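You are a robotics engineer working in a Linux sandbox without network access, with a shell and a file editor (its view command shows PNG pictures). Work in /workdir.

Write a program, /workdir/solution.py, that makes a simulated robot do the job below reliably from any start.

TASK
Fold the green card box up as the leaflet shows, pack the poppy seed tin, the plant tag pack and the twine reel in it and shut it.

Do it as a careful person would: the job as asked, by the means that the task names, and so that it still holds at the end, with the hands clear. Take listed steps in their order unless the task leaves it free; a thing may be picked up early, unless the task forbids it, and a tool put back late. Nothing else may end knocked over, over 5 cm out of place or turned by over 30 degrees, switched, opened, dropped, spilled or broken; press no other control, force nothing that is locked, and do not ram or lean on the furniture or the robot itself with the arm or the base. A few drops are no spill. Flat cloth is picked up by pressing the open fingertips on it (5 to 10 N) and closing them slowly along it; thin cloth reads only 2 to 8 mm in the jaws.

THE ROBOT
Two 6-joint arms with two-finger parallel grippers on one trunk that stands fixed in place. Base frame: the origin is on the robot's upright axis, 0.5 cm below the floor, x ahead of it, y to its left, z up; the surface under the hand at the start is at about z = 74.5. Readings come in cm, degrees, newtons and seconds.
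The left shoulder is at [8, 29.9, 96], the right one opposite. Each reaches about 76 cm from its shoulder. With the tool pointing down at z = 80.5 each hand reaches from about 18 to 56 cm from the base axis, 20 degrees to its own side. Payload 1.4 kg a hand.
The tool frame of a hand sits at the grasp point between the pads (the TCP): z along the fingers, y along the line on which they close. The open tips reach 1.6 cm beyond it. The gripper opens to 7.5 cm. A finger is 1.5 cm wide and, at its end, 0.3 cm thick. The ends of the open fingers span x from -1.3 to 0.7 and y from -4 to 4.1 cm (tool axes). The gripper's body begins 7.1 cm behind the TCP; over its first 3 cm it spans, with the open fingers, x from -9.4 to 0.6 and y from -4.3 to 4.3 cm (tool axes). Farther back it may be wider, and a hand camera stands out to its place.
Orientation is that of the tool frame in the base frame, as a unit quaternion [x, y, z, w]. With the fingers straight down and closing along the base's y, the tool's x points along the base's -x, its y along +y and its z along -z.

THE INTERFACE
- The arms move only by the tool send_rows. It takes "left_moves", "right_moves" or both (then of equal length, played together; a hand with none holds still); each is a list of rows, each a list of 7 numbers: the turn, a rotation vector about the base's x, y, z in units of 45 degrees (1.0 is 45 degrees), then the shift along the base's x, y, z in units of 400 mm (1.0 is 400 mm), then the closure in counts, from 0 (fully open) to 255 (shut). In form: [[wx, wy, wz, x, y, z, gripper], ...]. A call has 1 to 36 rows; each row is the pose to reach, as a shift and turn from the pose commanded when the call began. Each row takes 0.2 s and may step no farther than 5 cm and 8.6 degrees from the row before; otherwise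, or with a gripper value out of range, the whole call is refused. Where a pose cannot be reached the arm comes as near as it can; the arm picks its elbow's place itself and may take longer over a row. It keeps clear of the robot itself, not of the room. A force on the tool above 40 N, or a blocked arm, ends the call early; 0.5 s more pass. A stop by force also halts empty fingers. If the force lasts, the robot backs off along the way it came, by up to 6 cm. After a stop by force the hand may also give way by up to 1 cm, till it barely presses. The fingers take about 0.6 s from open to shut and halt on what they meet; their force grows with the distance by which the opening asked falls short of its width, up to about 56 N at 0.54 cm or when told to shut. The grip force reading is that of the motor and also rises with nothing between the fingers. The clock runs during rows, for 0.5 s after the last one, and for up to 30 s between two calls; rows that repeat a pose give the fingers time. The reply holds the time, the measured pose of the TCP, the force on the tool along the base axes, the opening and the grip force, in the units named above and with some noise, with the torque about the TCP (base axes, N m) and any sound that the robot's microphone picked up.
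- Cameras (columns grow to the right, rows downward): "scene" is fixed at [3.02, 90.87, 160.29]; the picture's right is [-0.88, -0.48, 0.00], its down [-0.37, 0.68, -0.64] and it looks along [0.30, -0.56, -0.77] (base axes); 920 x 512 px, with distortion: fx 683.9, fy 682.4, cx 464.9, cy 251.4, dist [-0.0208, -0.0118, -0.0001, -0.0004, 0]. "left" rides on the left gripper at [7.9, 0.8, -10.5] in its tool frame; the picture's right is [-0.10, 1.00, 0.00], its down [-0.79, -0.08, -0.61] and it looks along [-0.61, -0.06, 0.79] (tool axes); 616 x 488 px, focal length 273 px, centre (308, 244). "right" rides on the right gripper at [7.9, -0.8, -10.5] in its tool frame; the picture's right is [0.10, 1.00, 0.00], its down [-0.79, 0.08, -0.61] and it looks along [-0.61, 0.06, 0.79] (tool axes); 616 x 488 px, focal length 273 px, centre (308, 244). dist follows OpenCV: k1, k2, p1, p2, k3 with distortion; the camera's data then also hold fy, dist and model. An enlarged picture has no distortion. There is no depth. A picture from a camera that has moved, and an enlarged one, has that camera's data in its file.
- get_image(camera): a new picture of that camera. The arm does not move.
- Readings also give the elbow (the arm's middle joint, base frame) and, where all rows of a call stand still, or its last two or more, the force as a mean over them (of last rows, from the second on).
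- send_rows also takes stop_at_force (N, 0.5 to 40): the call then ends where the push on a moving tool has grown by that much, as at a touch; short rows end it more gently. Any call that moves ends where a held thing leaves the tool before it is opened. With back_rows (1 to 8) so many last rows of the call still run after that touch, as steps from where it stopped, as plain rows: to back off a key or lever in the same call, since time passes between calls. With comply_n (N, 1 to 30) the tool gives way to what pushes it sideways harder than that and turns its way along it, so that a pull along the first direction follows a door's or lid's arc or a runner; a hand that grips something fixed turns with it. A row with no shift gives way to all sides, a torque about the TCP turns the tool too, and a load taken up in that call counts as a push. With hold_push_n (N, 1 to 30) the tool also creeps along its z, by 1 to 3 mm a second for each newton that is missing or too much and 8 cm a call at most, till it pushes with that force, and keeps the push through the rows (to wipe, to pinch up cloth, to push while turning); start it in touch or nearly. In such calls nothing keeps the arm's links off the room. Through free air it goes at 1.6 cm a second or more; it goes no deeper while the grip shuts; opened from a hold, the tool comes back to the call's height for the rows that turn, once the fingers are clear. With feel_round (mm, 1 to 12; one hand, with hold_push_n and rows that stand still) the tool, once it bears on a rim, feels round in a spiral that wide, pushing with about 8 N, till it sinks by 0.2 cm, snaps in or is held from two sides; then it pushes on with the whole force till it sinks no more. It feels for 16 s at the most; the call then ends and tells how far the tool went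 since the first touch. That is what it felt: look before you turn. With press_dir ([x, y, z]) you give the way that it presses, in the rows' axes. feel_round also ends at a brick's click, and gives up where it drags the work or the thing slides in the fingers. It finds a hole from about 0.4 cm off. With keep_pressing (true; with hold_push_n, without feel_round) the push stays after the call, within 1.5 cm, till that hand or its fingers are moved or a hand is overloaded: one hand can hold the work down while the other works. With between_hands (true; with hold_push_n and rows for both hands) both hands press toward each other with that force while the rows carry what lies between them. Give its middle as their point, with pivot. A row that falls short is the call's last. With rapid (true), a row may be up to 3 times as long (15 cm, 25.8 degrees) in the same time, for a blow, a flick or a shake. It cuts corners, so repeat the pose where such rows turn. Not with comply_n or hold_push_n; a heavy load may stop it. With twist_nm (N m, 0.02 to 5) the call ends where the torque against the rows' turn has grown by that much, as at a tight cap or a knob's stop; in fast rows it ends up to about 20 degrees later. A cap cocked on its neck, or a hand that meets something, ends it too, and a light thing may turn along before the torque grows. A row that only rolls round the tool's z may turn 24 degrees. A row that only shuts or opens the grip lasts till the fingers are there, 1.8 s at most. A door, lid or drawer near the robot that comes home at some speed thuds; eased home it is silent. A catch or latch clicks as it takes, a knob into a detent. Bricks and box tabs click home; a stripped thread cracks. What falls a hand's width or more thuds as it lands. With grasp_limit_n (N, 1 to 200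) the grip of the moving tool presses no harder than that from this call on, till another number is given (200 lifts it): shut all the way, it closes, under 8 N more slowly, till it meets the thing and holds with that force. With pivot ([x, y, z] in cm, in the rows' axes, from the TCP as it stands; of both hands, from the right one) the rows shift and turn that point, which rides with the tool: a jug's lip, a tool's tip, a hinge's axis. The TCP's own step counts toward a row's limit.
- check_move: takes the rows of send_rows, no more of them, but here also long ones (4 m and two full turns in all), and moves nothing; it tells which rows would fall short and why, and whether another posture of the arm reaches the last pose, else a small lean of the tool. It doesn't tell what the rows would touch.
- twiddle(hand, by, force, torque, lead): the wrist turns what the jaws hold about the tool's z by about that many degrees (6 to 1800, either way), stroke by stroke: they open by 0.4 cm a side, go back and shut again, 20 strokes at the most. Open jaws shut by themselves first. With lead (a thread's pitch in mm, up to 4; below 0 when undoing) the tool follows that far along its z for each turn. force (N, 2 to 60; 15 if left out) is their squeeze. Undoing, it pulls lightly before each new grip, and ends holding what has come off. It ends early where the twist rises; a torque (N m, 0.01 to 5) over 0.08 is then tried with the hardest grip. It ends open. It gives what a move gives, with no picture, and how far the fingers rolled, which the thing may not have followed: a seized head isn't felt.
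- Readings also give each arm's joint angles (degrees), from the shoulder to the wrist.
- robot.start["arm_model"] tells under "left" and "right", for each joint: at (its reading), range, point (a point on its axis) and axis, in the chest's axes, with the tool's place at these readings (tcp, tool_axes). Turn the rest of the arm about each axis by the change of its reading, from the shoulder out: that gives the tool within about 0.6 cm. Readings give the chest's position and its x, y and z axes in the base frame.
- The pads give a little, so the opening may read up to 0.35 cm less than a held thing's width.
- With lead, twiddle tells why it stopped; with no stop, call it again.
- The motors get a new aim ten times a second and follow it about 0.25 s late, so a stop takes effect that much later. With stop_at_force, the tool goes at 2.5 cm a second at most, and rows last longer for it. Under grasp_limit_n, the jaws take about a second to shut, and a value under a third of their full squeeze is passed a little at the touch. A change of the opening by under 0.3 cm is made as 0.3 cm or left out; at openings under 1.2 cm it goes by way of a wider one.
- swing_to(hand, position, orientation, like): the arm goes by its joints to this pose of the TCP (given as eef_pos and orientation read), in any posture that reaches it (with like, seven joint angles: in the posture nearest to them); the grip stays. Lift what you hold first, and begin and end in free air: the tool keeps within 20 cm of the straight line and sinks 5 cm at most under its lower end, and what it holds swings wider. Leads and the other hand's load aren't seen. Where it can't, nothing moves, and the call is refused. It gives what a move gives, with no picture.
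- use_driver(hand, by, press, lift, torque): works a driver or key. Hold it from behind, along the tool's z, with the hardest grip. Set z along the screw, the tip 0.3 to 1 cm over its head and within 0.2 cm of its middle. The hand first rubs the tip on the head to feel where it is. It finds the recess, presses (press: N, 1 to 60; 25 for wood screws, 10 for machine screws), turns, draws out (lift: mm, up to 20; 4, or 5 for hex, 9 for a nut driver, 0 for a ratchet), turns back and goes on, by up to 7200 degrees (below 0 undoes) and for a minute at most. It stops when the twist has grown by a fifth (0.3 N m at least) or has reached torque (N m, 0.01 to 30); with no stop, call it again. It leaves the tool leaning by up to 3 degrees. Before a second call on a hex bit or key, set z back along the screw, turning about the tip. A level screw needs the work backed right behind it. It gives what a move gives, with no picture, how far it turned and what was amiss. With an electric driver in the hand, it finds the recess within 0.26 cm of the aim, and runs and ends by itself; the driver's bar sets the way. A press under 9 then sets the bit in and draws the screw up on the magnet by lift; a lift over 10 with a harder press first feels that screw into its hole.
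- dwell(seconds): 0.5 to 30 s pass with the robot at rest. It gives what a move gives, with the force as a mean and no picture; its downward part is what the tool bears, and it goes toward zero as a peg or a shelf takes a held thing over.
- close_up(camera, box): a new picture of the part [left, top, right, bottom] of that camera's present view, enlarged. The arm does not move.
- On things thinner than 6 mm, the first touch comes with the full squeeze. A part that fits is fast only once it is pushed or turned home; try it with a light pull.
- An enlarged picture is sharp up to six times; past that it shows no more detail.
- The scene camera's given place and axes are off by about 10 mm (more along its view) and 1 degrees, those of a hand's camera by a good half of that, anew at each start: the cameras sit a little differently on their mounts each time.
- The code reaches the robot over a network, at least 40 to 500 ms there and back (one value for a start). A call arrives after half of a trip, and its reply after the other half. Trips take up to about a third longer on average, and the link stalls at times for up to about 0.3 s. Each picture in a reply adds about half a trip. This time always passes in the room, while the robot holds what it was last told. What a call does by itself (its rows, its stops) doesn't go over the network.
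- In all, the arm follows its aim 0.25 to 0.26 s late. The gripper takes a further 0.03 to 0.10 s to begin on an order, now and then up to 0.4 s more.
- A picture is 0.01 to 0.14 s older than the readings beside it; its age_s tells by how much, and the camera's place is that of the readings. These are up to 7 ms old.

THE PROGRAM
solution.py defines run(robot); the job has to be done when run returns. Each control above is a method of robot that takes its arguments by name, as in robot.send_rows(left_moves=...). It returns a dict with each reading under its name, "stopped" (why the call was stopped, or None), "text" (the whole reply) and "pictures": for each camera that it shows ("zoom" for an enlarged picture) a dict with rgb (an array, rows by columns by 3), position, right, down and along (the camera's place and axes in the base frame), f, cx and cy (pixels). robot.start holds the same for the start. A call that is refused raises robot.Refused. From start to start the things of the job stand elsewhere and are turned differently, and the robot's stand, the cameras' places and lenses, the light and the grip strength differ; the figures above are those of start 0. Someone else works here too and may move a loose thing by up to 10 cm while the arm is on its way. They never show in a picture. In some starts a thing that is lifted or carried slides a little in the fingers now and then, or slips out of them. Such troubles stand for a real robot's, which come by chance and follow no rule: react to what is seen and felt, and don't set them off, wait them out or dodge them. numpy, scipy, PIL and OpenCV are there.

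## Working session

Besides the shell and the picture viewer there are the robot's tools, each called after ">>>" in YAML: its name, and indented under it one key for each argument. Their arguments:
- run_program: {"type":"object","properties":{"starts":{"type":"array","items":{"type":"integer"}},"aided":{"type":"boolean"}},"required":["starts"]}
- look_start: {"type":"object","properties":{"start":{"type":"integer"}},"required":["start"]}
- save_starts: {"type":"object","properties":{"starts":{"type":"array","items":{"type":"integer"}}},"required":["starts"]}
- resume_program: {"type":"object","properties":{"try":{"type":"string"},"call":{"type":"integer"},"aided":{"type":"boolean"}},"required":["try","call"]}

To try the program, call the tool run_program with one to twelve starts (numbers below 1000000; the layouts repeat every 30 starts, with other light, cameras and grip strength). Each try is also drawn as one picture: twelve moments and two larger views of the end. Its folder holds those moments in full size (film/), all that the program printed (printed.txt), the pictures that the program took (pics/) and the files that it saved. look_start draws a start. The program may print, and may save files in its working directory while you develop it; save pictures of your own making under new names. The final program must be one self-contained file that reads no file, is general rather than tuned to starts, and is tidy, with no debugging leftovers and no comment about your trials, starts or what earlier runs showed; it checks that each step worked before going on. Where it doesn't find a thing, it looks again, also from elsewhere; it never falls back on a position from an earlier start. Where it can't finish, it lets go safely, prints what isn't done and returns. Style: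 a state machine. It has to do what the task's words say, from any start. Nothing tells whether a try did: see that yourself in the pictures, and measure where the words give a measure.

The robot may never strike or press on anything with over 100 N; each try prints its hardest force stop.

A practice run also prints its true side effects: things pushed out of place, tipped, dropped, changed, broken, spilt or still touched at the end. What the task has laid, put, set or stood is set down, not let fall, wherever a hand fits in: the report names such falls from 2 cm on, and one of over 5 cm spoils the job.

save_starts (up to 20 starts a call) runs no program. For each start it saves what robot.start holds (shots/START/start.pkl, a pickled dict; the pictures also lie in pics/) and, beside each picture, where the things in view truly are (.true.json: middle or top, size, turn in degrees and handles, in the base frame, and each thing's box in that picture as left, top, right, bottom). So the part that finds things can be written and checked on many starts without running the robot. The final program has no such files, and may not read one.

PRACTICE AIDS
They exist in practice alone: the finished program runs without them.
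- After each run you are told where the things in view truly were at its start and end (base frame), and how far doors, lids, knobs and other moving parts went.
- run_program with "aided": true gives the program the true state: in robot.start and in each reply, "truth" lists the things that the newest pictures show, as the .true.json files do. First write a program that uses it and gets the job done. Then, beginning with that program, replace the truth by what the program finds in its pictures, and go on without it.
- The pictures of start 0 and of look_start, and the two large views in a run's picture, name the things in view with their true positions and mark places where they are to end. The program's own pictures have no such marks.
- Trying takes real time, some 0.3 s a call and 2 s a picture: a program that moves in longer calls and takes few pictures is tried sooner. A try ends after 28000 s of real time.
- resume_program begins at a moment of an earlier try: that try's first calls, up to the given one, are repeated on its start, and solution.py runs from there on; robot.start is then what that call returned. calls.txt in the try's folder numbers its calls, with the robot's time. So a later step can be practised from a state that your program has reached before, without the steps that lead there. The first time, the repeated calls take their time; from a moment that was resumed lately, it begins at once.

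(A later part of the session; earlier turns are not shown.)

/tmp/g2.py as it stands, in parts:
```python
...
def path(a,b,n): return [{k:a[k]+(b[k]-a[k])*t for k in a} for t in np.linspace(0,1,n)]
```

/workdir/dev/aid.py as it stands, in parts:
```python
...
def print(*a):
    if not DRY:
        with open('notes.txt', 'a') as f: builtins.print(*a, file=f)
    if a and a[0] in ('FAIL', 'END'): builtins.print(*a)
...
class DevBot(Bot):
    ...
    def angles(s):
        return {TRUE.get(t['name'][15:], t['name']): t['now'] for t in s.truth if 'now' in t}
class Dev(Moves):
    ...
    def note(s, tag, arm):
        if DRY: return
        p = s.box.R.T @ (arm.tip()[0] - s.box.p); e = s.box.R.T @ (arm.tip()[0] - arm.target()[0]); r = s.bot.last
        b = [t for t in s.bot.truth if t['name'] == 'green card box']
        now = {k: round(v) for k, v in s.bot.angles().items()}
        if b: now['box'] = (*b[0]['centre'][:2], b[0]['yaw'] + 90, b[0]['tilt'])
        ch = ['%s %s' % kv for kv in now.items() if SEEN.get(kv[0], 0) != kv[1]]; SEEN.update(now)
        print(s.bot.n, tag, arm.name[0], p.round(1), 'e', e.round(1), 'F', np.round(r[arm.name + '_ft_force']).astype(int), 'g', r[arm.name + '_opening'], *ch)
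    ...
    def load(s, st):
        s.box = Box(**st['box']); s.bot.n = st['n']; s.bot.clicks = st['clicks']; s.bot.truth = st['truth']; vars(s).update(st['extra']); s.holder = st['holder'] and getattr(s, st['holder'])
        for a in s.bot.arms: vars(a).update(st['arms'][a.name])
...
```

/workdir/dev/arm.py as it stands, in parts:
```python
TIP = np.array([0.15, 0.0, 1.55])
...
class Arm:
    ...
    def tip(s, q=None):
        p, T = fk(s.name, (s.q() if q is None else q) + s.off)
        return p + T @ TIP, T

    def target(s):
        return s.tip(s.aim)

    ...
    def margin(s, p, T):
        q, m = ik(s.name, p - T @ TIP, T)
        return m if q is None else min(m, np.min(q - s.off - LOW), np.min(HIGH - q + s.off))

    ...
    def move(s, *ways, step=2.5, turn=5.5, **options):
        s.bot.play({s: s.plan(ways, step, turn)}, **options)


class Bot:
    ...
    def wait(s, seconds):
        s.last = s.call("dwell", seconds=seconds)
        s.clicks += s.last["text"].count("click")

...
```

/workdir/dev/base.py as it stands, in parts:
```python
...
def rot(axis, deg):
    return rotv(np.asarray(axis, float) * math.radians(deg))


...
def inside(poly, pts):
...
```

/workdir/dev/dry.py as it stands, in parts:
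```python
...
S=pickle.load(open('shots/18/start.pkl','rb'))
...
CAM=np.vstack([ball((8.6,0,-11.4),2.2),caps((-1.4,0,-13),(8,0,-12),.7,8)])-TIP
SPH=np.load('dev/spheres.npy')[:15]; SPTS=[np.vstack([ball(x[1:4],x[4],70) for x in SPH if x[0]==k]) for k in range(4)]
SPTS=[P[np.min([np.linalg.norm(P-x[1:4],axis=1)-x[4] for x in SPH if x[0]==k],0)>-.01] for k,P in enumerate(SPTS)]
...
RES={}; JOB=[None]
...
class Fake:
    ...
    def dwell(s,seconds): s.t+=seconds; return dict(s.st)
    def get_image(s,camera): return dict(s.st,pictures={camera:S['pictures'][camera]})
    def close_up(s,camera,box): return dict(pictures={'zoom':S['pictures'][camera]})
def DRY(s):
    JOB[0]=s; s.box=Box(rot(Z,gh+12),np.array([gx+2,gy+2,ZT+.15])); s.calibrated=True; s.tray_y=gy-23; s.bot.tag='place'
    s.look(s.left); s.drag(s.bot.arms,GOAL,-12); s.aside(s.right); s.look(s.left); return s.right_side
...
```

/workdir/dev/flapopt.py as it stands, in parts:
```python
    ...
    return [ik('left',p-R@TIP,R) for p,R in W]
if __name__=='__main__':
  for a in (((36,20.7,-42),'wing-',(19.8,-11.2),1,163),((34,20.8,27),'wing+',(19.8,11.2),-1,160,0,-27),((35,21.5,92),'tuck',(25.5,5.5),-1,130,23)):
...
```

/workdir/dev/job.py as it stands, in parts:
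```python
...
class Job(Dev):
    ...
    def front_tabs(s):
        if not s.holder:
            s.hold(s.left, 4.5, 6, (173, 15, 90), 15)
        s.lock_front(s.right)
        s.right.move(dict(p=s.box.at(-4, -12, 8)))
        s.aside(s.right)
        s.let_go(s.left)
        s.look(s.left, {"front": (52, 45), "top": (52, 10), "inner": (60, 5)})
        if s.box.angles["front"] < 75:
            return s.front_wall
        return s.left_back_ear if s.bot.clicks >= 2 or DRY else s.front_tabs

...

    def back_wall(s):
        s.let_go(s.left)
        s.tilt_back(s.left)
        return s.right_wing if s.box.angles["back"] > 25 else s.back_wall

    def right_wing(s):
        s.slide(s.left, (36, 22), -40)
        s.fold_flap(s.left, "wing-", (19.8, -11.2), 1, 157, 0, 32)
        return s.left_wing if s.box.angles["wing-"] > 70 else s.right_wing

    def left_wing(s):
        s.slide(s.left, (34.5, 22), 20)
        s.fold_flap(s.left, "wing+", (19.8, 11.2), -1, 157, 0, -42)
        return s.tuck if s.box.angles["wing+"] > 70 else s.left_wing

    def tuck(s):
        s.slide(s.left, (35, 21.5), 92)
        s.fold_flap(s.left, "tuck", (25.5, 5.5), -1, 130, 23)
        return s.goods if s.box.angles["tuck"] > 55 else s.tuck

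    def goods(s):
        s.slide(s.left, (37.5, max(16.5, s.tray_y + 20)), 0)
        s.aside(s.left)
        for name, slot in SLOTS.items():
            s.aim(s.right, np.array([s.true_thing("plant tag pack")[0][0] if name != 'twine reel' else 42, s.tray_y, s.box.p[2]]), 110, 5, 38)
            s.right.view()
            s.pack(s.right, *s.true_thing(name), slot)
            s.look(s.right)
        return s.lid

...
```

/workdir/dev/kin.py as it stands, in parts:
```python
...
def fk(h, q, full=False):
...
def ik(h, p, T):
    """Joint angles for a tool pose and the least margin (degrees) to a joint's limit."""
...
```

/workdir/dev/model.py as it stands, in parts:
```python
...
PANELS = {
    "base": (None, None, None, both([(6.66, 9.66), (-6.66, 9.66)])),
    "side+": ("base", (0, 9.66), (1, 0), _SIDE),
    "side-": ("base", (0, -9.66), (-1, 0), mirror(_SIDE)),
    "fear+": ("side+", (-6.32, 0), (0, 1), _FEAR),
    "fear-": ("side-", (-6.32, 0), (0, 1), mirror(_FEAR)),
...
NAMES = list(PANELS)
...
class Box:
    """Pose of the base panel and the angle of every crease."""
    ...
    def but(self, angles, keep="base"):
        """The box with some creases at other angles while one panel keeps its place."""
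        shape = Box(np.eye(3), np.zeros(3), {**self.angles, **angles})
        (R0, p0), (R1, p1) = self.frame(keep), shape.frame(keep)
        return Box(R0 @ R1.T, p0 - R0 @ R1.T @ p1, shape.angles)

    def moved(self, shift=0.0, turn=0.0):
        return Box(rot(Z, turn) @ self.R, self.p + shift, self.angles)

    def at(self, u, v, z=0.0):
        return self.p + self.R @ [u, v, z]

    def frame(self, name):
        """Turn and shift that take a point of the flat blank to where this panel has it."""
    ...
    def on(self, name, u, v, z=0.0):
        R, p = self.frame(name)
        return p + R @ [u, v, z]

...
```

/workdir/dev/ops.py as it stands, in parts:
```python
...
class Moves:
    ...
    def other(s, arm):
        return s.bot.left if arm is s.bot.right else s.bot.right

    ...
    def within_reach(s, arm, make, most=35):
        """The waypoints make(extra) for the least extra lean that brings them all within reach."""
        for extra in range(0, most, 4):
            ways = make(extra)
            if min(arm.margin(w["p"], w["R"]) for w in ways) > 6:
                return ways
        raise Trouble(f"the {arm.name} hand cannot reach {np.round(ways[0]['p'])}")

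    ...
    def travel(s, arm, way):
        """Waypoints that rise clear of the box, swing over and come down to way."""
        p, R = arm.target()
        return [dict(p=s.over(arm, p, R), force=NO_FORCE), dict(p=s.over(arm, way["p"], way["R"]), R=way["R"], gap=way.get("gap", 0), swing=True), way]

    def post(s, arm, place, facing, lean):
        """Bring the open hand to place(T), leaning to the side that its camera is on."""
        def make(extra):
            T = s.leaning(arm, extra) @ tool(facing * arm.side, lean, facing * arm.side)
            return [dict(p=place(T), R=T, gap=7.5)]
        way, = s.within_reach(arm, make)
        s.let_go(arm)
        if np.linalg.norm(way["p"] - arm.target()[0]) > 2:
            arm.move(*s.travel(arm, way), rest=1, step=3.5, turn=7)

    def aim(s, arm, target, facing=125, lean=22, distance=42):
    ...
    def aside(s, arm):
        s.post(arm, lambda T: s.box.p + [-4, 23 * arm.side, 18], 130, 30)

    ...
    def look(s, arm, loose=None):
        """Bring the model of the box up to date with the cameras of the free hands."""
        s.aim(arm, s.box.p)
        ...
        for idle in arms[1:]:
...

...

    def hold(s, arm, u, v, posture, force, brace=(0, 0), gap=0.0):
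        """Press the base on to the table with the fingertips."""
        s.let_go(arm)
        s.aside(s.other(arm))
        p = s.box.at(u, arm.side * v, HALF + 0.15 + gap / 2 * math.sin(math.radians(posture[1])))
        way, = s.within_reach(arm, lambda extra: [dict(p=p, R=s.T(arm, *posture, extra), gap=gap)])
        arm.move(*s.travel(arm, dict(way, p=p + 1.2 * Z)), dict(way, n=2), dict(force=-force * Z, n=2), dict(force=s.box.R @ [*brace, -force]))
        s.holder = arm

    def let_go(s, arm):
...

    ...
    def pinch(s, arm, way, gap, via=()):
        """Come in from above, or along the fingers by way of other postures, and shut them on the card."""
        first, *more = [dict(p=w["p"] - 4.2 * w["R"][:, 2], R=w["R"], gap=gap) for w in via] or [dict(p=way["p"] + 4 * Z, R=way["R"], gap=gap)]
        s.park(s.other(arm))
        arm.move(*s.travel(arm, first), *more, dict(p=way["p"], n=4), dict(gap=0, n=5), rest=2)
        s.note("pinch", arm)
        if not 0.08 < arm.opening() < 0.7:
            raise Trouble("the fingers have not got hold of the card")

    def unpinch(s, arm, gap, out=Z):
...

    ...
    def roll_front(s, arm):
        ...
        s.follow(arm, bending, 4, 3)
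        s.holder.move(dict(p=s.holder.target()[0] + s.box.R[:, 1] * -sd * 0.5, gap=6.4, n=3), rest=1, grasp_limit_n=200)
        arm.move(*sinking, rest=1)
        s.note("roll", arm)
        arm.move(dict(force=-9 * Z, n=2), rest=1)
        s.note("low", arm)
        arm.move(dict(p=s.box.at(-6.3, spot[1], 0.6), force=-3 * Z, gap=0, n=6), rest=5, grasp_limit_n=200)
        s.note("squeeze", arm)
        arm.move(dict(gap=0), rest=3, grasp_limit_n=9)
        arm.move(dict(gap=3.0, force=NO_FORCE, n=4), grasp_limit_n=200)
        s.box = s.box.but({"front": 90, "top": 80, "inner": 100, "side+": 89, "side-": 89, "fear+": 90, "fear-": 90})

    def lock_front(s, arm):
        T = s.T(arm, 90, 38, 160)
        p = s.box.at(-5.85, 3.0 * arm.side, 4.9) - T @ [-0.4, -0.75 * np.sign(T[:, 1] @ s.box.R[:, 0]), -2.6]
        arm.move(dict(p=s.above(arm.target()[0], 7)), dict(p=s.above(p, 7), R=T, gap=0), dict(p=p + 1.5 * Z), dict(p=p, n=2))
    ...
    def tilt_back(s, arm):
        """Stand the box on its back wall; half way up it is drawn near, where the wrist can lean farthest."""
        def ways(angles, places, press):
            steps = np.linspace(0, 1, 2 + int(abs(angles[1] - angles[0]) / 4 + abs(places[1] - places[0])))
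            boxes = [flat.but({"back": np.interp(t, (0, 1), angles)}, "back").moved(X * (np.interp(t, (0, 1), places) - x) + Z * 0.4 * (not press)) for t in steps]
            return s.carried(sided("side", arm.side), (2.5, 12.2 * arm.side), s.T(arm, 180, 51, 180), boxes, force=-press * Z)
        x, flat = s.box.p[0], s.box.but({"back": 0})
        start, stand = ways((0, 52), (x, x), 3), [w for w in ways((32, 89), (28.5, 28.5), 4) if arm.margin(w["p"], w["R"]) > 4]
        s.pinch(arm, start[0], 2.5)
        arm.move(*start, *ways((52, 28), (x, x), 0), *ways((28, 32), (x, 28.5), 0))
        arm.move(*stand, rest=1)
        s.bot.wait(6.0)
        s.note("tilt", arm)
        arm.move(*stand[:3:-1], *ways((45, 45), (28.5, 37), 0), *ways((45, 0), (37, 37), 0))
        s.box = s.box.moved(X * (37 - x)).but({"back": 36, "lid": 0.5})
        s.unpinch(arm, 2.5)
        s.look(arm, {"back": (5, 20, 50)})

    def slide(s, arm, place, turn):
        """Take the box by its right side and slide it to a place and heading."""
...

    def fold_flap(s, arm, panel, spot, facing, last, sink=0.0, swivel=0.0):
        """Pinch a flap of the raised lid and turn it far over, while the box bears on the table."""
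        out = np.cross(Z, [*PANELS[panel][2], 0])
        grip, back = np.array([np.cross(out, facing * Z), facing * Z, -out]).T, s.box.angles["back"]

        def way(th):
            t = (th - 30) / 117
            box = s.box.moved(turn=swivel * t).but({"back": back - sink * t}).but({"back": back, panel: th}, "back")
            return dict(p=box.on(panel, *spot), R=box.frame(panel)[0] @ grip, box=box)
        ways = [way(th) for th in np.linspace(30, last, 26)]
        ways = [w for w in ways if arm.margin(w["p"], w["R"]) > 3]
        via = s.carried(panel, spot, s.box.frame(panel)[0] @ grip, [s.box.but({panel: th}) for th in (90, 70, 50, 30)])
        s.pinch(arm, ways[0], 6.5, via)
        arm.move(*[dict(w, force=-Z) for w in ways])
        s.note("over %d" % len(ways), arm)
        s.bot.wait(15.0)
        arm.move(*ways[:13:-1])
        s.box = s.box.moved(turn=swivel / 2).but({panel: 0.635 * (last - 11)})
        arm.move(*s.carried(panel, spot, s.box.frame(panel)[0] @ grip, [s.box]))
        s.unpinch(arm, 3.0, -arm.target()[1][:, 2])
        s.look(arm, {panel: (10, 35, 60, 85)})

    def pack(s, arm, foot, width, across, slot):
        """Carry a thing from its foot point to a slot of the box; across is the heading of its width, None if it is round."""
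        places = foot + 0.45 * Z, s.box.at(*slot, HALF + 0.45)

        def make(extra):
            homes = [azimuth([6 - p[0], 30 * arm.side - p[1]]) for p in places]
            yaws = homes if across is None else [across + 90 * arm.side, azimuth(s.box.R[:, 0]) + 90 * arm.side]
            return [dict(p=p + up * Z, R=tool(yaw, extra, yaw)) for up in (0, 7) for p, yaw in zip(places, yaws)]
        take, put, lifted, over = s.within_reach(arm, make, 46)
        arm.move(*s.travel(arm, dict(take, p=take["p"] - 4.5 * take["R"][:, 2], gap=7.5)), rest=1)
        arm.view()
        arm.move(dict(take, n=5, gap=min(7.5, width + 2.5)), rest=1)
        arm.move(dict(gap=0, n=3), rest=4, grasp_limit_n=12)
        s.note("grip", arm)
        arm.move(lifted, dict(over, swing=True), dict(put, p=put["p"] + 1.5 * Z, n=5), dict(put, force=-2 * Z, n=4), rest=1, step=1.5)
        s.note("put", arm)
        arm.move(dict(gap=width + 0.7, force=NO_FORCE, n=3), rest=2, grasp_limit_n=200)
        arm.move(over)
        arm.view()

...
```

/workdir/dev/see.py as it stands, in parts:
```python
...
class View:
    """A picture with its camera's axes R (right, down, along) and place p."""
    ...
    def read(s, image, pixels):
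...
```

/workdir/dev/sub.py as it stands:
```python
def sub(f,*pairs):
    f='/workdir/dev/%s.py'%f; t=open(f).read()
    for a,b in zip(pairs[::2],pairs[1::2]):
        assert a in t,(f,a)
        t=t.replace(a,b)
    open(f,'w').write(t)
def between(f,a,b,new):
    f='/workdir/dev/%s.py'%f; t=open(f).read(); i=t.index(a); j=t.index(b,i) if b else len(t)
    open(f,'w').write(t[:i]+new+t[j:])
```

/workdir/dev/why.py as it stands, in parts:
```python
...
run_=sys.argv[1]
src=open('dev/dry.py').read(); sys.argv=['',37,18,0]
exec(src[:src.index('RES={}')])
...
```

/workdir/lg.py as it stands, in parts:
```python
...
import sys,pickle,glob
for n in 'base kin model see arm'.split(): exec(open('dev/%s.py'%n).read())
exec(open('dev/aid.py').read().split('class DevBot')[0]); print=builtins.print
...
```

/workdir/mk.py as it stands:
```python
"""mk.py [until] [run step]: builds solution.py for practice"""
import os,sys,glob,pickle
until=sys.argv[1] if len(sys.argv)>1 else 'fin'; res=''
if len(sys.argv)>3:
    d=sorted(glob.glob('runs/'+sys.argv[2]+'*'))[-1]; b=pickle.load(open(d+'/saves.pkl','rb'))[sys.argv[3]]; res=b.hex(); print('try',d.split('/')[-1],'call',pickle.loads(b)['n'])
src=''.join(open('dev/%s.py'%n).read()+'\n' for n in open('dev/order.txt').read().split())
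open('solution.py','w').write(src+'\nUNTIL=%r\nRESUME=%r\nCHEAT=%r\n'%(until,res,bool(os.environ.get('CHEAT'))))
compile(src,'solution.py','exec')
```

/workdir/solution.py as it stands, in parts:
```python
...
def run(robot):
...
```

View /workdir/m.png

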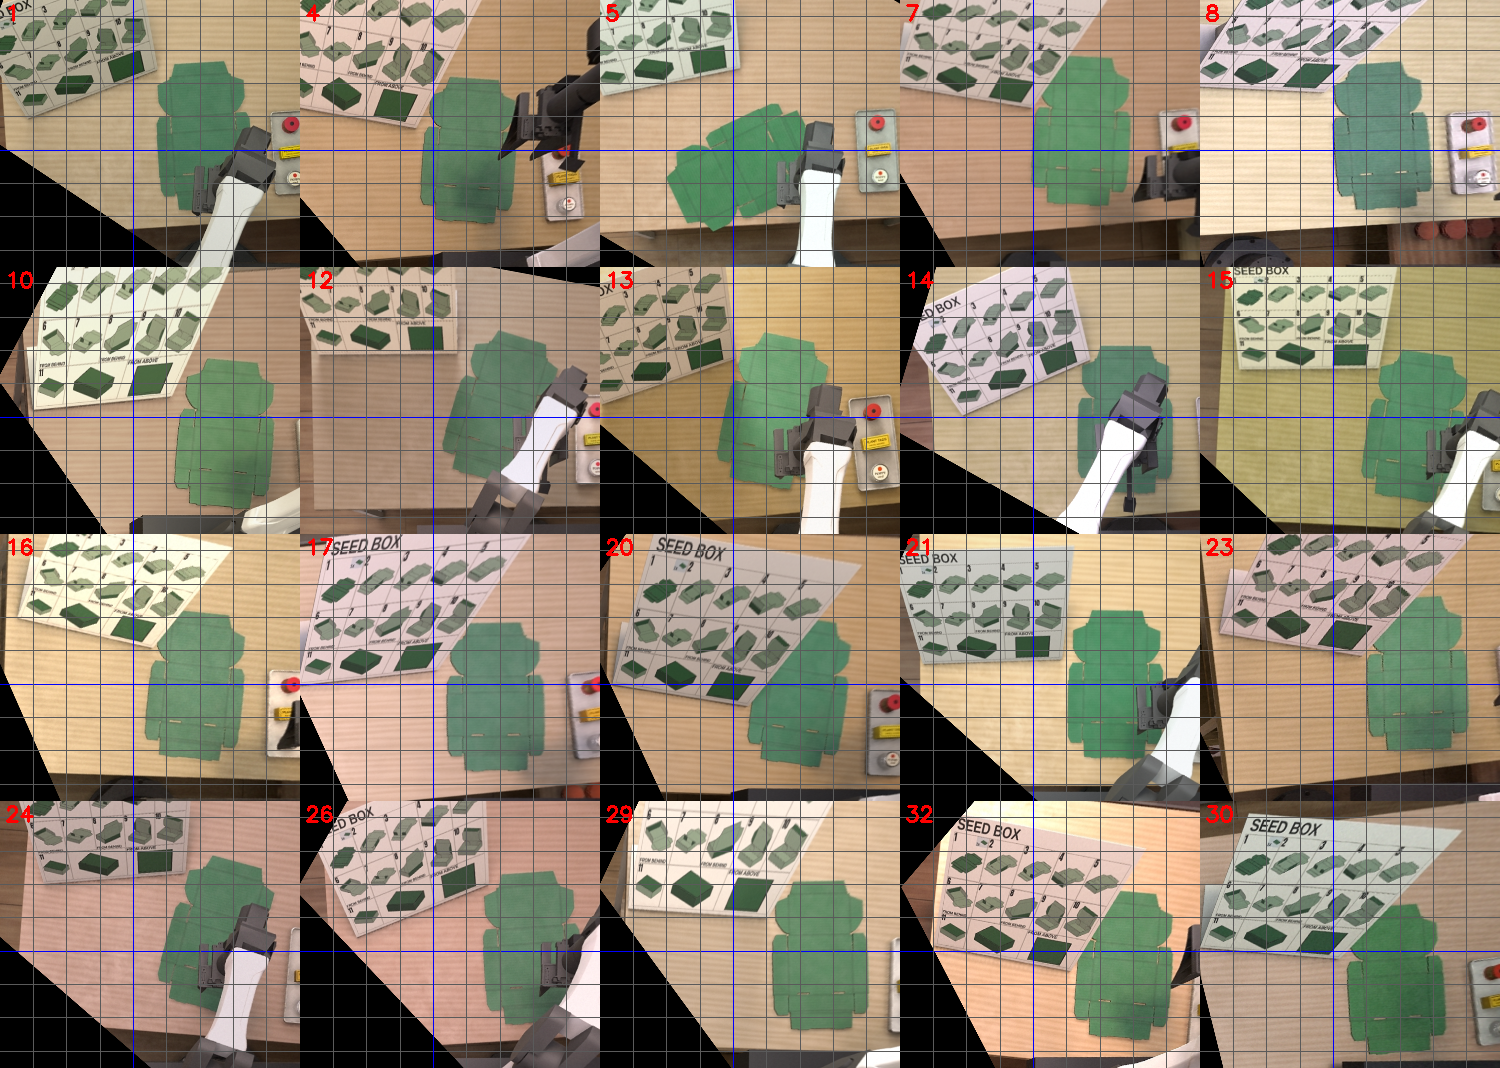

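```bash
cd /workdir && cat > dev/layouts.py <<'E'
import json,glob,numpy as np
LEAF={1:(73.5,33,60),4:(57,45,63),5:(74,38,67),7:(63,41,69),8:(67,41,68),10:(56,29,52),12:(69,33,69),13:(63,40,53),14:(66,24,51),15:(64,28,64),16:(61,34,70),17:(53,39,49),20:(43,35,50),21:(57,31,56),23:(58,34,65),24:(72,25,70),26:(69,24,54),29:(60,29,62),2:(44.5,28,50),0:(47.5,38,50),28:(52.6,21.5,55.5),27:(76,20,68),25:(58.2,37.3,44),18:(70,20,55),19:(47,41,49),6:(50,35,58),11:(56,29,54),22:(57,25,58),3:(58,34,62),9:(50,34.7,46.5)}
LAY={}
for s in range(30):
    T={}
    for f in glob.glob('/workdir/shots/%d/**/*.true.json'%s,recursive=True):
        d=json.load(open(f)); d=d if isinstance(d,list) else d.get('things',d)
        for t in d: T[t['name']]=t
    x,y,x2=LEAF[s]; a=np.arcsin((x2-x)/42)
    b=T['green card box']; t=T['goods tray']
    LAY[s]=dict(box=np.array(b['centre'][:2]),head=b['yaw']+90,tray=np.array(t['centre'][:2]),tyaw=np.radians(t['yaw']+90),corner=np.array([x,y,0]),axes=np.array([[np.cos(a),-np.sin(a),0],[np.sin(a),np.cos(a),0],[0,0,1]]),T=T)
    LAY[s]['tray_y']=t['centre'][1]+np.tan(LAY[s]['tyaw'])*(42.5-t['centre'][0])
def leaf_dist(L,P):
    """P: x, y, height over the table"""
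    Q=(P-L['corner'])@L['axes'].T; n=-(Q[:,0]*.866-Q[:,2]*.5); t=Q[:,0]*.5+Q[:,2]*.866
    D=np.c_[n,-Q[:,1],np.maximum(t-30.5,Q[:,1]-42)]
    return np.where(D.max(1)>0,np.linalg.norm(np.maximum(D,0),axis=1),D.max(1))
def tray_dist(L,P):
    c,s=np.cos(L['tyaw']),np.sin(L['tyaw']); Q=np.abs((P[:,:2]-L['tray'])@np.array([[c,-s],[s,c]])); out=[]
    for h in ((13.2,6.1,1.2),(11.2,4.1,2.5)):
        D=np.c_[Q,P[:,2]]-h; out.append(np.where(D.max(1)>0,np.linalg.norm(np.maximum(D,0),axis=1),D.max(1)))
    return np.minimum(*out)
if __name__=='__main__':
    print(' '.join('%d:(%.0f,%.0f)t%.0f'%(s,*L['box'],L['tray_y']) for s,L in LAY.items()))
E
python3 dev/layouts.py
cat > dev/flapsearch.py <<'E'
import sys; sys.path.insert(0,'dev')
for n in 'base kin model see arm'.split(): exec(open('dev/%s.py'%n).read())
from layouts import *
from scipy.optimize import minimize
np.set_printoptions(suppress=True,linewidth=200,precision=1)
SPH=np.load('dev/spheres.npy')[:15]
HS=np.array([(8.6,0,-11.4,2.2),(3,0,-12.5,.8)]+[(x,y,z,0) for x in (-9.4,.6) for y in (-4.3,4.3) for z in (-7.1,-10.1)]+[(0,y,1.6,0) for y in (-.3,.3)])
def spheres(h,q):
    p,T,P,A=fk(h,q,True); C=[]
    for x in SPH:
        k=int(x[0])
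        if k==3: C.append(T@x[1:4]+p)
        else:
            a,b=((1,2),(2,3),(3,4))[k]; e=P[b]-P[a]; e/=np.linalg.norm(e); C.append(x[1:4]@np.array([e,A[1],np.cross(e,A[1])])+P[b])
    return np.vstack([C,HS[:,:3]@T.T+p]),np.r_[SPH[:,4],HS[:,3]]
def corners(b): return np.array([p+R@[*c,0] for n in ('base','lid','wing+','wing-','tuck') for R,p in [b.frame(n)] for c in PANELS[n][3][::2 if 'wing' in n else 1]+PANELS[n][3][1:2]+PANELS[n][3][-3:-2]])
def ways(x,panel,spot,facing,last,done,back=31,z=74.3):
    bx,by,h,swivel,sink,lean,dx,dy=x
    B=Box(rot(Z,h),np.array([bx,by,z])).but({'back':back,**done})
    out=np.cross(Z,[*PANELS[panel][2],0]); grip=rot(Z,lean)@np.array([np.cross(out,facing*Z),facing*Z,-out]).T; W=[]
    for th in (90,30):
        b=B.but({panel:th}); R=b.frame(panel)[0]@grip; W.append((b.on(panel,*spot)-4.2*R[:,2],R,B))
    for th in np.linspace(30,last,5):
        t=(th-30)/(last-30); b=B.moved(np.array([dx,dy,0])*t,swivel*t).but({'back':back-sink*t}).but({'back':back,panel:th},'back'); W.append((b.on(panel,*spot),b.frame(panel)[0]@grip,b))
    return W
def score(x,arm,op,lays,gap,verbose=False):
    M={}
    def put(k,v): M[k]=min(M.get(k,99),v)
    groups={}
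    for s in lays: groups.setdefault(round(max(0,LAY[s]['tray_y']+gap-x[1])/2)*2,[]).append(s)
    for up,ss in groups.items():
        P=[];Rr=[];C=[]
        for p,R,b in ways(np.array(x)+[0,up,0,0,0,0,0,0],*op):
            q,m=ik(arm,p-R@TIP,R); put('ik',(m-4)/2.5); C.append(corners(b)-[0,0,74.15])
            if q is None: continue
            c,r=spheres(arm,q); put('plate',(np.maximum(c[:,0]-14,np.maximum(c[:,2]-91,80-c[:,2]))-r).min()); put('table',(c[:-2,2]-r[:-2]).min()-74.3); put('q3',(160-q[2])/3)
            P.append(c-[0,0,74.15]); Rr.append(r)
        C=np.vstack(C); P=np.vstack(P+[C]); Rr=np.concatenate(Rr+[np.zeros(len(C))])
        for s in ss: put('leaf%d'%s,(leaf_dist(LAY[s],P)-Rr).min()); put('tray%d'%s,(tray_dist(LAY[s],P)-Rr).min()+1)
    if verbose: print('   ',' '.join('%s %.1f'%kv for kv in sorted(M.items(),key=lambda kv:kv[1])[:7]))
    v=np.array(list(M.values())); return -np.log(np.exp(-2*v).sum())/2
def search(arm,op,x0,free,gap=19.5,lays=(2,20,28,0,4,19),n=250,pen=(0,0,0,.01,.02,.02,.05,.05)):
    x0=np.array(x0,float); sc=np.array([3,5,15,15,8,12,3,3.])[free]
    def full(y): x=x0.copy(); x[free]+=y*sc; x[4]=np.clip(x[4],0,24); x[5]=np.clip(x[5],-35,35); return x
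    r=minimize(lambda y:-score(full(y),arm,op,lays,gap)+np.abs(full(y))@pen+max(0,32-full(y)[0]),np.zeros(len(free)),method='Nelder-Mead',options=dict(maxfev=n,initial_simplex=np.vstack([np.zeros(len(free)),-np.eye(len(free))])))
    x=full(r.x); print(arm,op[:4],x); score(x,arm,op,range(30),gap,True); return x
WM=lambda f=1,d={}:('wing-',(19.8,-11.2),f,157,d); WP=lambda f=-1,d={}:('wing+',(19.8,11.2),f,157,d); TU=lambda v,f:('tuck',(25.5,v),f,130,{'wing+':90,'wing-':90})
if __name__=='__main__':
    score([36,22,-40,35,0,0,0,0],'left',WM(),range(30),0,True); score([34.5,22,20,-45,0,0,0,0],'left',WP(),range(30),0,True); score([35,21.5,92,0,20,0,0,0],'left',TU(5.5,-1),range(30),0,True)
    search('left',WM(),[35,14,-45,20,0,0,0,0],[0,1,2,3])
    search('left',WP(),[34,14,0,-35,0,0,0,0],[0,1,2,3])
    search('left',WP(),[34,14,0,-35,0,0,0,0],[0,1,2,3,5])
    search('right',TU(-5.5,1),[34,14,-45,0,5,0,0,0],[0,1,2,3,4,5])
E
time python3 dev/flapsearch.py
```

```text
Traceback (most recent call last):
  File "/workdir/dev/layouts.py", line 10, in <module>
    b=T['green card box']; t=T['goods tray']
                             ~^^^^^^^^^^^^^^
KeyError: 'goods tray'
Traceback (most recent call last):
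  File "/workdir/dev/flapsearch.py", line 3, in <module>
    from layouts import *
  File "/workdir/dev/layouts.py", line 10, in <module>
    b=T['green card box']; t=T['goods tray']
                             ~^^^^^^^^^^^^^^
KeyError: 'goods tray'

real	0m0.871s
user	0m0.993s
sys	0m0.048s
```

```bash
cd /workdir && cd dev && python3 - <<'E'
from sub import *
sub('layouts',"t=T['goods tray']","t=T.get('goods tray') or T.get('plant tag pack') or dict(centre=np.array(b['centre'])-[0,27.5,0],yaw=-90)")
E
cd .. && python3 dev/layouts.py && time python3 dev/flapsearch.py
```

```text
0:(35,23)t-5 1:(49,18)t-9 2:(40,12)t-15 3:(39,28)t-7 4:(46,27)t-1 5:(47,33)t-2 6:(38,22)t-9 7:(50,27)t-3 8:(49,24)t-3 9:(39,20)t-9 10:(40,12)t-16 11:(40,14)t-12 12:(47,21)t-9 13:(48,27)t-4 14:(44,12)t-16 15:(45,18)t-9 16:(45,22)t-6 17:(42,23)t-5 18:(41,9)t-19 19:(35,26)t-1 20:(43,19)t-8 21:(44,16)t-10 22:(42,12)t-17 23:(44,20)t-10 24:(49,18)t-10 25:(33,21)t-4 26:(44,13)t-13 27:(49,7)t-21 28:(40,6)t-21 29:(43,14)t-13
    leaf2 -7.0 leaf28 -2.2 leaf20 -1.3 leaf6 -0.4 leaf11 1.3 leaf10 1.3 leaf9 1.4
    leaf2 -5.2 leaf20 -4.4 leaf28 -1.0 leaf0 0.0 leaf6 0.3 leaf9 1.0 leaf11 2.6
    leaf2 0.2 leaf20 1.0 ik 2.5 plate 3.9 leaf19 5.0 leaf0 5.6 leaf9 6.0
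left ('wing-', (19.8, -11.2), 1, 157) [ 33.   17.5 -45.   13.4   0.    0.    0.    0. ]
    ik 2.4 tray5 2.6 plate 2.6 tray8 2.6 leaf28 2.6 tray19 2.7 tray4 2.7
left ('wing+', (19.8, 11.2), -1, 157) [ 32.    9.5  19.3 -59.2   0.    0.    0.    0. ]
    tray12 1.5 tray3 1.5 tray9 1.5 tray16 1.6 tray21 1.7 tray24 1.7 tray20 1.7
left ('wing+', (19.8, 11.2), -1, 157) [ 32.    7.5  14.9 -33.8   0.   16.    0.    0. ]
    ik 1.8 tray3 1.8 tray9 1.9 tray1 2.0 tray12 2.0 tray17 2.0 tray7 2.3
right ('tuck', (25.5, -5.5), 1, 130) [ 32.   17.5 -49.8  13.3   0.  -14.6   0.    0. ]
    tray8 2.7 tray5 2.8 tray19 3.0 tray4 3.0 tray7 3.3 tray25 3.4 ik 3.7
real	0m14.162s
user	0m14.329s
sys	0m0.032s
```

```bash
cd /workdir && cat > /tmp/t.py <<'E'
__name__='x'
exec(open('dev/flapsearch.py').read())
for x in ([32,10,15,-50,0,0,0,0],[32,10,10,-45,0,0,0,0],[32,11,10,-40,0,8,0,0],[32,11,5,-35,0,12,0,0],[31,11,10,-45,0,5,0,3],[32,12,8,-45,0,10,0,4]):
    print(x,end=''); score(x,'left',WP(),range(30),21,True)
for x in ([33,17,-45,12,0,0,0,0],[32,16,-42,10,0,0,0,0],[32,16,-40,10,0,-10,0,0],[32,16,-40,0,0,-10,0,0]):
    print(x,end=''); score(x,'left',WM(),range(30),21,True)
for x in ([32,16,-40,0,0,-15,0,0],[32,16,-40,0,10,-15,0,0],[32,16,-40,0,5,-20,0,0]):
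  for v in (-5.5,-2):
    print(x,v,end=''); score(x,'right',TU(v,1),range(30),21,True)
# hand against the box
G={}
for n,(_,_,_,poly) in PANELS.items():
    poly=np.array(poly); g=np.array([(u,v) for u in np.arange(poly[:,0].min()+.01,poly[:,0].max(),.4) for v in np.arange(poly[:,1].min()+.01,poly[:,1].max(),.4)]); g=g[inside(poly,g)]; G[n]=np.c_[g,0*g[:,0]]
D={'side+':90,'side-':90,'fear+':90,'fear-':90,'bear+':85,'bear-':85,'front':90,'top':90,'inner':90}
for arm,op,x in (('left',WP(-1,D),[32,12,8,-45,0,0,0,4]),('left',WP(-1,D),[32,12,8,-45,0,10,0,4]),('left',WM(1,{**D,'wing+':90}),[32,16,-40,10,0,0,0,0]),('left',WM(1,{**D,'wing+':90}),[32,16,-40,10,0,-10,0,0]),('right',TU(-5.5,1)[:4]+({**D,'wing+':90,'wing-':90},),[32,16,-40,0,5,-15,0,0]),('right',TU(-2,1)[:4]+({**D,'wing+':90,'wing-':90},),[32,16,-40,0,5,-15,0,0])):
    o=[]
    for p,R,b in ways(x,*op):
        c,r=spheres(arm,ik(arm,p-R@TIP,R)[0]); best=min((( np.linalg.norm((G[n]@b.frame(n)[0].T+b.frame(n)[1])[:,None]-c[:-2],axis=2)-r[:-2]).min(),n) for n in G); o.append('%.1f %s'%best)
    print(op[0],x[5],o)
E
python3 /tmp/t.py
```

```text
[32, 10, 15, -50, 0, 0, 0, 0]    leaf20 0.2 ik 1.3 leaf2 1.4 tray16 1.8 tray20 1.9 tray21 1.9 tray24 1.9
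[32, 10, 10, -45, 0, 0, 0, 0]    leaf20 -2.0 leaf2 -0.2 leaf19 1.3 ik 1.3 leaf0 1.7 tray16 1.8 tray20 1.9
[32, 11, 10, -40, 0, 8, 0, 0]    leaf20 -0.4 leaf2 0.2 tray3 2.0 tray12 2.2 tray9 2.3 tray4 2.5 leaf19 2.7
[32, 11, 5, -35, 0, 12, 0, 0]    leaf20 -1.9 leaf2 -0.1 leaf19 1.4 leaf0 1.8 tray3 2.0 tray12 2.2 tray9 2.3
[31, 11, 10, -45, 0, 5, 0, 3]    leaf20 -0.1 leaf2 1.0 leaf19 3.0 tray3 3.1 tray12 3.2 tray9 3.3 leaf0 3.5
[32, 12, 8, -45, 0, 10, 0, 4]    leaf20 -1.1 leaf2 -0.3 leaf19 2.2 leaf28 2.5 leaf0 2.6 tray16 3.5 table 3.6
[33, 17, -45, 12, 0, 0, 0, 0]    ik 1.7 tray4 2.3 plate 2.6 tray25 2.8 tray13 2.9 leaf28 2.9 tray0 2.9
[32, 16, -42, 10, 0, 0, 0, 0]    ik -4.4 tray25 2.0 plate 2.8 tray0 2.9 tray16 2.9 tray17 2.9 tray4 2.9
[32, 16, -40, 10, 0, -10, 0, 0]    tray25 2.0 plate 2.6 ik 2.6 tray0 2.9 tray16 2.9 tray17 2.9 tray4 2.9
[32, 16, -40, 0, 0, -10, 0, 0]    tray25 2.0 plate 2.6 ik 2.6 tray0 2.9 tray16 2.9 tray17 2.9 tray4 2.9
[32, 16, -40, 0, 0, -15, 0, 0] -5.5    ik -6.7 tray25 2.5 tray8 3.1 tray0 3.2 tray19 3.3 tray16 3.3 tray5 3.3
[32, 16, -40, 0, 0, -15, 0, 0] -2    ik -10.3 tray25 2.5 tray8 3.1 tray0 3.2 tray19 3.3 tray16 3.3 tray5 3.3
[32, 16, -40, 0, 10, -15, 0, 0] -5.5    ik -6.7 tray25 1.8 tray8 2.2 tray0 2.4 tray5 2.5 tray19 2.5 tray16 2.6
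[32, 16, -40, 0, 10, -15, 0, 0] -2    ik -10.3 tray25 1.8 tray8 2.2 tray0 2.4 tray5 2.5 tray19 2.5 tray16 2.6
[32, 16, -40, 0, 5, -20, 0, 0] -5.5    ik 0.8 tray25 2.1 tray8 2.7 tray0 2.8 tray5 2.9 tray19 2.9 tray16 2.9
[32, 16, -40, 0, 5, -20, 0, 0] -2    ik -7.2 tray25 2.1 tray8 2.7 tray0 2.8 tray5 2.9 tray19 2.9 tray16 2.9
wing+ 0 ['12.2 side+', '11.9 wing+', '8.2 wing+', '8.2 wing+', '8.2 wing+', '6.2 lid', '0.3 lid']
wing+ 10 ['9.2 side+', '11.7 wing+', '8.0 wing+', '6.9 side+', '6.1 side+', '6.0 lid', '0.1 lid']Traceback (most recent call last):
  File "/tmp/t.py", line 18, in <module>
    c,r=spheres(arm,ik(arm,p-R@TIP,R)[0]); best=min((( np.linalg.norm((G[n]@b.frame(n)[0].T+b.frame(n)[1])[:,None]-c[:-2],axis=2)-r[:-2]).min(),n) for n in G); o.append('%.1f %s'%best)
        ~~~~~~~^^^^^^^^^^^^^^^^^^^^^^^^^^
  File "<string>", line 9, in spheres
  File "<string>", line 12, in fk
TypeError: unsupported operand type(s) for -: 'NoneType' and 'int'
```

```bash
cd /workdir && python3 - <<'E'
t=open('/tmp/t.py').read()
i=t.index('for x in ([32,10'); j=t.index('# hand')
t=t[:i]+'''for x in ([32,9,18,-45,0,8,0,0],[32,9,18,-45,0,12,0,2],[31.5,9,16,-45,0,12,0,3],[31.5,9,16,-55,0,12,0,3]):
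    print(x,end=''); score(x,'left',WP(),range(30),21,True)
for x in ([32,16,-48,8,0,-8,0,0],[32,16,-48,8,0,-4,0,0]):
    print(x,end=''); score(x,'left',WM(),range(30),22,True)
for x in ([32,16,-48,0,0,-20,0,0],[32,16,-48,8,8,-20,0,0],[32,16,-44,8,8,-28,0,0]):
    print(x,end=''); score(x,'right',TU(-5.5,1),range(30),22,True)
'''+t[j:].replace('[32,16,-40,10,0,0,0,0]','[32,16,-48,8,0,-4,0,0]').replace('[32,16,-40,0,5,-15,0,0]','[32,16,-48,0,5,-20,0,0]')
open('/tmp/t.py','w').write(t)
E
python3 /tmp/t.py
```

```text
[32, 9, 18, -45, 0, 8, 0, 0]    ik 2.0 tray3 2.2 leaf2 2.3 tray9 2.4 tray12 2.5 tray1 2.6 tray4 2.7
[32, 9, 18, -45, 0, 12, 0, 2]    leaf2 2.3 leaf20 3.0 tray3 3.0 ik 3.0 tray9 3.1 tray12 3.1 tray1 3.1
[31.5, 9, 16, -45, 0, 12, 0, 3]    leaf2 2.2 table 3.2 ik 3.3 leaf20 3.3 tray3 3.4 leaf28 3.5 tray9 3.5
[31.5, 9, 16, -55, 0, 12, 0, 3]    leaf2 2.2 leaf20 2.6 tray3 3.0 tray12 3.1 tray9 3.2 table 3.2 tray1 3.4
[32, 16, -48, 8, 0, -8, 0, 0]    plate -0.3 tray16 2.9 tray4 2.9 tray17 2.9 tray25 2.9 tray3 3.0 tray13 3.1
[32, 16, -48, 8, 0, -4, 0, 0]    plate 0.3 ik 0.5 tray16 2.9 tray4 2.9 tray17 2.9 tray25 2.9 tray3 3.0
[32, 16, -48, 0, 0, -20, 0, 0]    ik 1.8 tray16 3.1 tray4 3.4 tray17 3.6 tray25 3.8 tray3 4.1 tray13 4.2
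[32, 16, -48, 8, 8, -20, 0, 0]    tray16 2.7 tray4 2.7 tray17 3.0 tray7 3.1 tray25 3.3 tray13 3.5 tray3 3.8
[32, 16, -44, 8, 8, -28, 0, 0]    tray4 2.8 tray16 2.9 tray17 3.0 tray7 3.2 tray25 3.4 tray13 3.6 tray5 4.0
wing+ 0 ['12.2 side+', '11.9 wing+', '8.2 wing+', '8.2 wing+', '8.2 wing+', '6.2 lid', '0.3 lid']
wing+ 10 ['9.2 side+', '11.7 wing+', '8.0 wing+', '6.9 side+', '6.1 side+', '6.0 lid', '0.1 lid']
wing- -4 ['10.7 side-', '11.6 wing-', '7.9 wing-', '7.9 wing-', '7.4 side-', '6.1 lid', '0.3 lid']
wing- -10 ['8.9 side-', '11.4 wing-', '7.8 wing-', '6.6 side-', '5.8 side-', '6.0 lid', '0.1 lid']
tuck -20 ['9.9 wing-', '11.2 tuck', '7.6 tuck', '7.6 tuck', '6.5 wing-', '4.4 wing-', '1.8 wing-']
tuck -20 ['10.1 wing-', '10.9 tuck', '7.5 tuck', '7.5 tuck', '7.5 tuck', '5.9 wing-', '4.2 wing-']
```

```bash
cd /workdir && cat > dev/dryall.py <<'E'
"""dryall.py [layouts]: room clearances in all layouts with a perfect robot"""
import sys,pickle,io,contextlib,numpy as np,multiprocessing as mp
sys.path.insert(0,'dev'); from layouts import *
ARGS=sys.argv[1:]; sys.argv=['',0,0,0]
src=open('dev/dry.py').read(); exec(src[:src.index('def DRY(s)')])
fs=open('dev/flapsearch.py').read(); exec(fs[fs.index('HS='):fs.index('def corners')])
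CORN={n:np.array([[*c,0] for c in PANELS[n][3]]) for n in NAMES}
def one(k):
    global DRY,fit_box,calibrate
    L=LAY[k]; RES.clear(); lastbox=[None]
    def boxcheck(box):
        if box is lastbox[0]: return
        lastbox[0]=box; C=np.vstack([CORN[n]@R.T+p for n in NAMES for R,p in [box.frame(n)]])-[0,0,ZT]
        put('box/leaf',leaf_dist(L,C).min()); put('box/tray',tray_dist(L,C).min())
        Q=(C-L['corner'])@L['axes'].T; Q=Q[(Q[:,2]<1)&(Q[:,0]>0)&(Q[:,0]<19.3)]
        if len(Q): put('box/leaf',-Q[:,1].max())
        put('edge',box.p[0]-L['box'][0]+20+3)
    def planned(bot,a,row,w):
        c,r=spheres(a.name,row[0]); p,T=a.tip(row[0]); c[-2:]=p+np.outer([1,-1],T[:,1])*(row[1]/2+.3); P=c-[0,0,ZT]; h=a.name[0]
        put(h+'/leaf',(leaf_dist(L,P)-r).min()); put(h+'/tray',(tray_dist(L,P)-r).min()); put(h+'/plate',(np.maximum(c[:,0]-14,np.maximum(c[:,2]-91,80-c[:,2]))-r).min())
        put(h+'/ik',a.margin(p,T)); boxcheck(w.get('box',JOB[0].box))
    Bot.planned=planned
    fit_box=lambda views,box,*a,**k:(box,views,np.array([99]),np.array([99])); calibrate=lambda s,box:(box,0); Dev.true_tray=lambda s:L['tray_y']
    Arm.view=lambda s:V; V=View(S['pictures']['left'])
    def DRY(s):
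        JOB[0]=s; s.box=Box(rot(Z,L['head']),np.r_[L['box'],ZT+.15]); s.calnote=lambda m:0
        s.bot.truth=[dict(t,foot_top_z=[ZT+.3,ZT+2.2]) for n,t in L['T'].items() if 'card' not in n]; return s.find_tray
    f=Fake(); err=''
    try:
        with contextlib.redirect_stdout(io.StringIO()): run(f)
    except Trouble as e: import traceback; err='%d FAIL %s %s %s %s'%(k,JOB[0].bot.tag,e,[f.name for f in traceback.extract_tb(e.__traceback__)][2:],JOB[0].box.p.round(1))
    return k,dict(RES),err,f.t
with mp.Pool(2) as p: out=p.map(one,list(map(int,ARGS)) or range(30))
for tag in dict.fromkeys(t for o in out for t in o[1]):
    line=[]
    for key in dict.fromkeys(k for o in out for k in o[1].get(tag,{})):
        v=sorted((o[1][tag][key],o[0]) for o in out if key in o[1].get(tag,{})); v=[x for x in v if x[0]<(.7 if 'box' in key else 1.5)]
        if v: line.append(key+' '+','.join('%d:%.1f'%x[::-1] for x in v[:4])+('+%d'%(len(v)-4) if len(v)>4 else ''))
    if line: print(tag,' | '.join(line))
for o in out:
    if o[2]: print(o[2])
E
cd dev && python3 - <<'E'
from sub import *
between('ops','    def fold_flap(','    def pack(','''    def fold_flap(s, arm, panel, spot, facing, last, lean, swivel, shift=0.0, sink=0.0):
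        """Pinch a flap of the raised lid and turn it far over, while the box bears on the table and swivels along."""
        out, back, rest = np.cross(Z, [*PANELS[panel][2], 0]), s.box.angles["back"], 0.635 * (last - 11)
        first = max(30, s.box.angles[panel])

        def make(extra):
            grip = rot(Z, lean + math.copysign(extra, lean)) @ np.array([np.cross(out, facing * Z), facing * Z, -out]).T

            def way(th, t=0.0, sunk=0.0, z=0.0):
                box = s.box.moved(shift * t, swivel * t).but({"back": back - sunk}).but({"back": back, panel: th}, "back")
                return dict(p=box.on(panel, *spot, z), R=box.frame(panel)[0] @ grip, box=box)
            return ([way(th, z=-1.0) for th in np.linspace(90, first, 4)] + [way(first + (last - first) * t, t, sink * t) for t in np.linspace(0, 1, 26)]
                    + [way(last + (rest - last) * t, 1, sink * (1 - t)) for t in np.linspace(0, 1, 12)])
        ways = s.within_reach(arm, make, 17)
        s.pinch(arm, ways[4], 7.0, ways[:4])
        arm.move(*[dict(w, force=-Z) for w in ways[4:30]])
        s.note("over", arm)
        s.bot.wait(15.0)
        arm.move(*ways[30:])
        s.box = ways[-1]["box"]
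        s.unpinch(arm, 3.0, -arm.target()[1][:, 2])
        s.look(arm, {panel: (10, 35, 60, 85)})

''')
sub('ops','''        arm.move(*s.travel(arm, first), *more, dict(p=way["p"], n=4), dict(gap=0, n=5), rest=2)''','''        arm.move(*s.travel(arm, first), *more, dict(p=[way, *via][-1]["p"], n=4), dict(p=way["p"], gap=0, n=5), rest=2)''',
'(2.5, 12.2 * arm.side)','(1.6, 11.3 * arm.side)','(28.5, 37)','(28.5, 32)','(37, 37)','(32, 32)','(37 - x)','(32 - x)','"back": 36, "lid"','"back": 33, "lid"',
'''        s.let_go(arm)
        s.aside(s.other(arm))
        p = s.box.at(u, arm''','''        s.let_go(arm)
        if alone:
            s.aside(s.other(arm))
        p = s.box.at(u, arm''','brace=(0, 0), gap=0.0):','brace=(0, 0), gap=0.0, alone=True):',
'''        arm.move(dict(gap=0), rest=3, grasp_limit_n=9)
        arm.move(dict(gap=3.0, force=NO_FORCE, n=4), grasp_limit_n=200)
        s.box = s.box.but({"front": 90, "top": 80, "inner": 100, "side+": 89, "side-": 89, "fear+": 90, "fear-": 90})
''','''        s.box = s.box.but({"front": 90, "top": 80, "inner": 100, "side+": 89, "side-": 89, "fear+": 90, "fear-": 90})
        s.hold(s.holder, 3.5, 5.5, (173, 20, 90), 12, alone=False)
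        arm.move(dict(gap=0), rest=3, grasp_limit_n=9)
        arm.move(dict(gap=3.0, force=NO_FORCE, n=4), grasp_limit_n=200)
''')
between('job','    def back_wall(s)','    def goods(s)','''    def back_wall(s):
        s.let_go(s.left)
        s.tilt_back(s.left)
        return s.left_wing if s.box.angles["back"] > 25 else s.back_wall

    def left_wing(s):
        s.slide(s.left, (31.5, max(9, s.tray_y + 21)), 16)
        s.fold_flap(s.left, "wing+", (19.8, 11.2), -1, 157, 12, -50, 3 * Y)
        return s.right_wing if s.box.angles["wing+"] > 70 else s.left_wing

    def right_wing(s):
        s.slide(s.left, (32.5, max(16, s.tray_y + 22)), -42)
        s.fold_flap(s.left, "wing-", (19.8, -11.2), 1, 157, -10, 0)
        return s.tuck if s.box.angles["wing-"] > 70 else s.right_wing

    def tuck(s):
        s.slide(s.left, (32.5, max(16, s.tray_y + 22)), -44)
        s.fold_flap(s.right, "tuck", (25.5, -4.5), 1, 130, -24, 8, sink=8)
        return s.goods if s.box.angles["tuck"] > 55 else s.tuck

''')
sub('job','s.hold(s.left, 4.5, 6, (173, 15, 90), 15)','s.hold(s.left, 3.5, 5.5, (173, 20, 90), 12)')
E
cd .. && CHEAT=1 python3 mk.py && time python3 dev/dryall.py
```

```text
multiprocessing.pool.RemoteTraceback: 
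"""
Traceback (most recent call last):
  File "/workdir/dev/dryall.py", line 30, in one
    with contextlib.redirect_stdout(io.StringIO()): run(f)
                                                    ~~~^^^
  File "<string>", line 1070, in run
  File "<string>", line 1054, in save
AttributeError: Can't get local object 'DRY.<locals>.<lambda>'
"""

The above exception was the direct cause of the following exception:

Traceback (most recent call last):
  File "/workdir/dev/dryall.py", line 33, in <module>
    with mp.Pool(2) as p: out=p.map(one,list(map(int,ARGS)) or range(30))
                              ~~~~~^^^^^^^^^^^^^^^^^^^^^^^^^^^^^^^^^^^^^^
AttributeError: Can't get local object 'DRY.<locals>.<lambda>'

real	0m1.016s
user	0m1.125s
sys	0m0.099s
```

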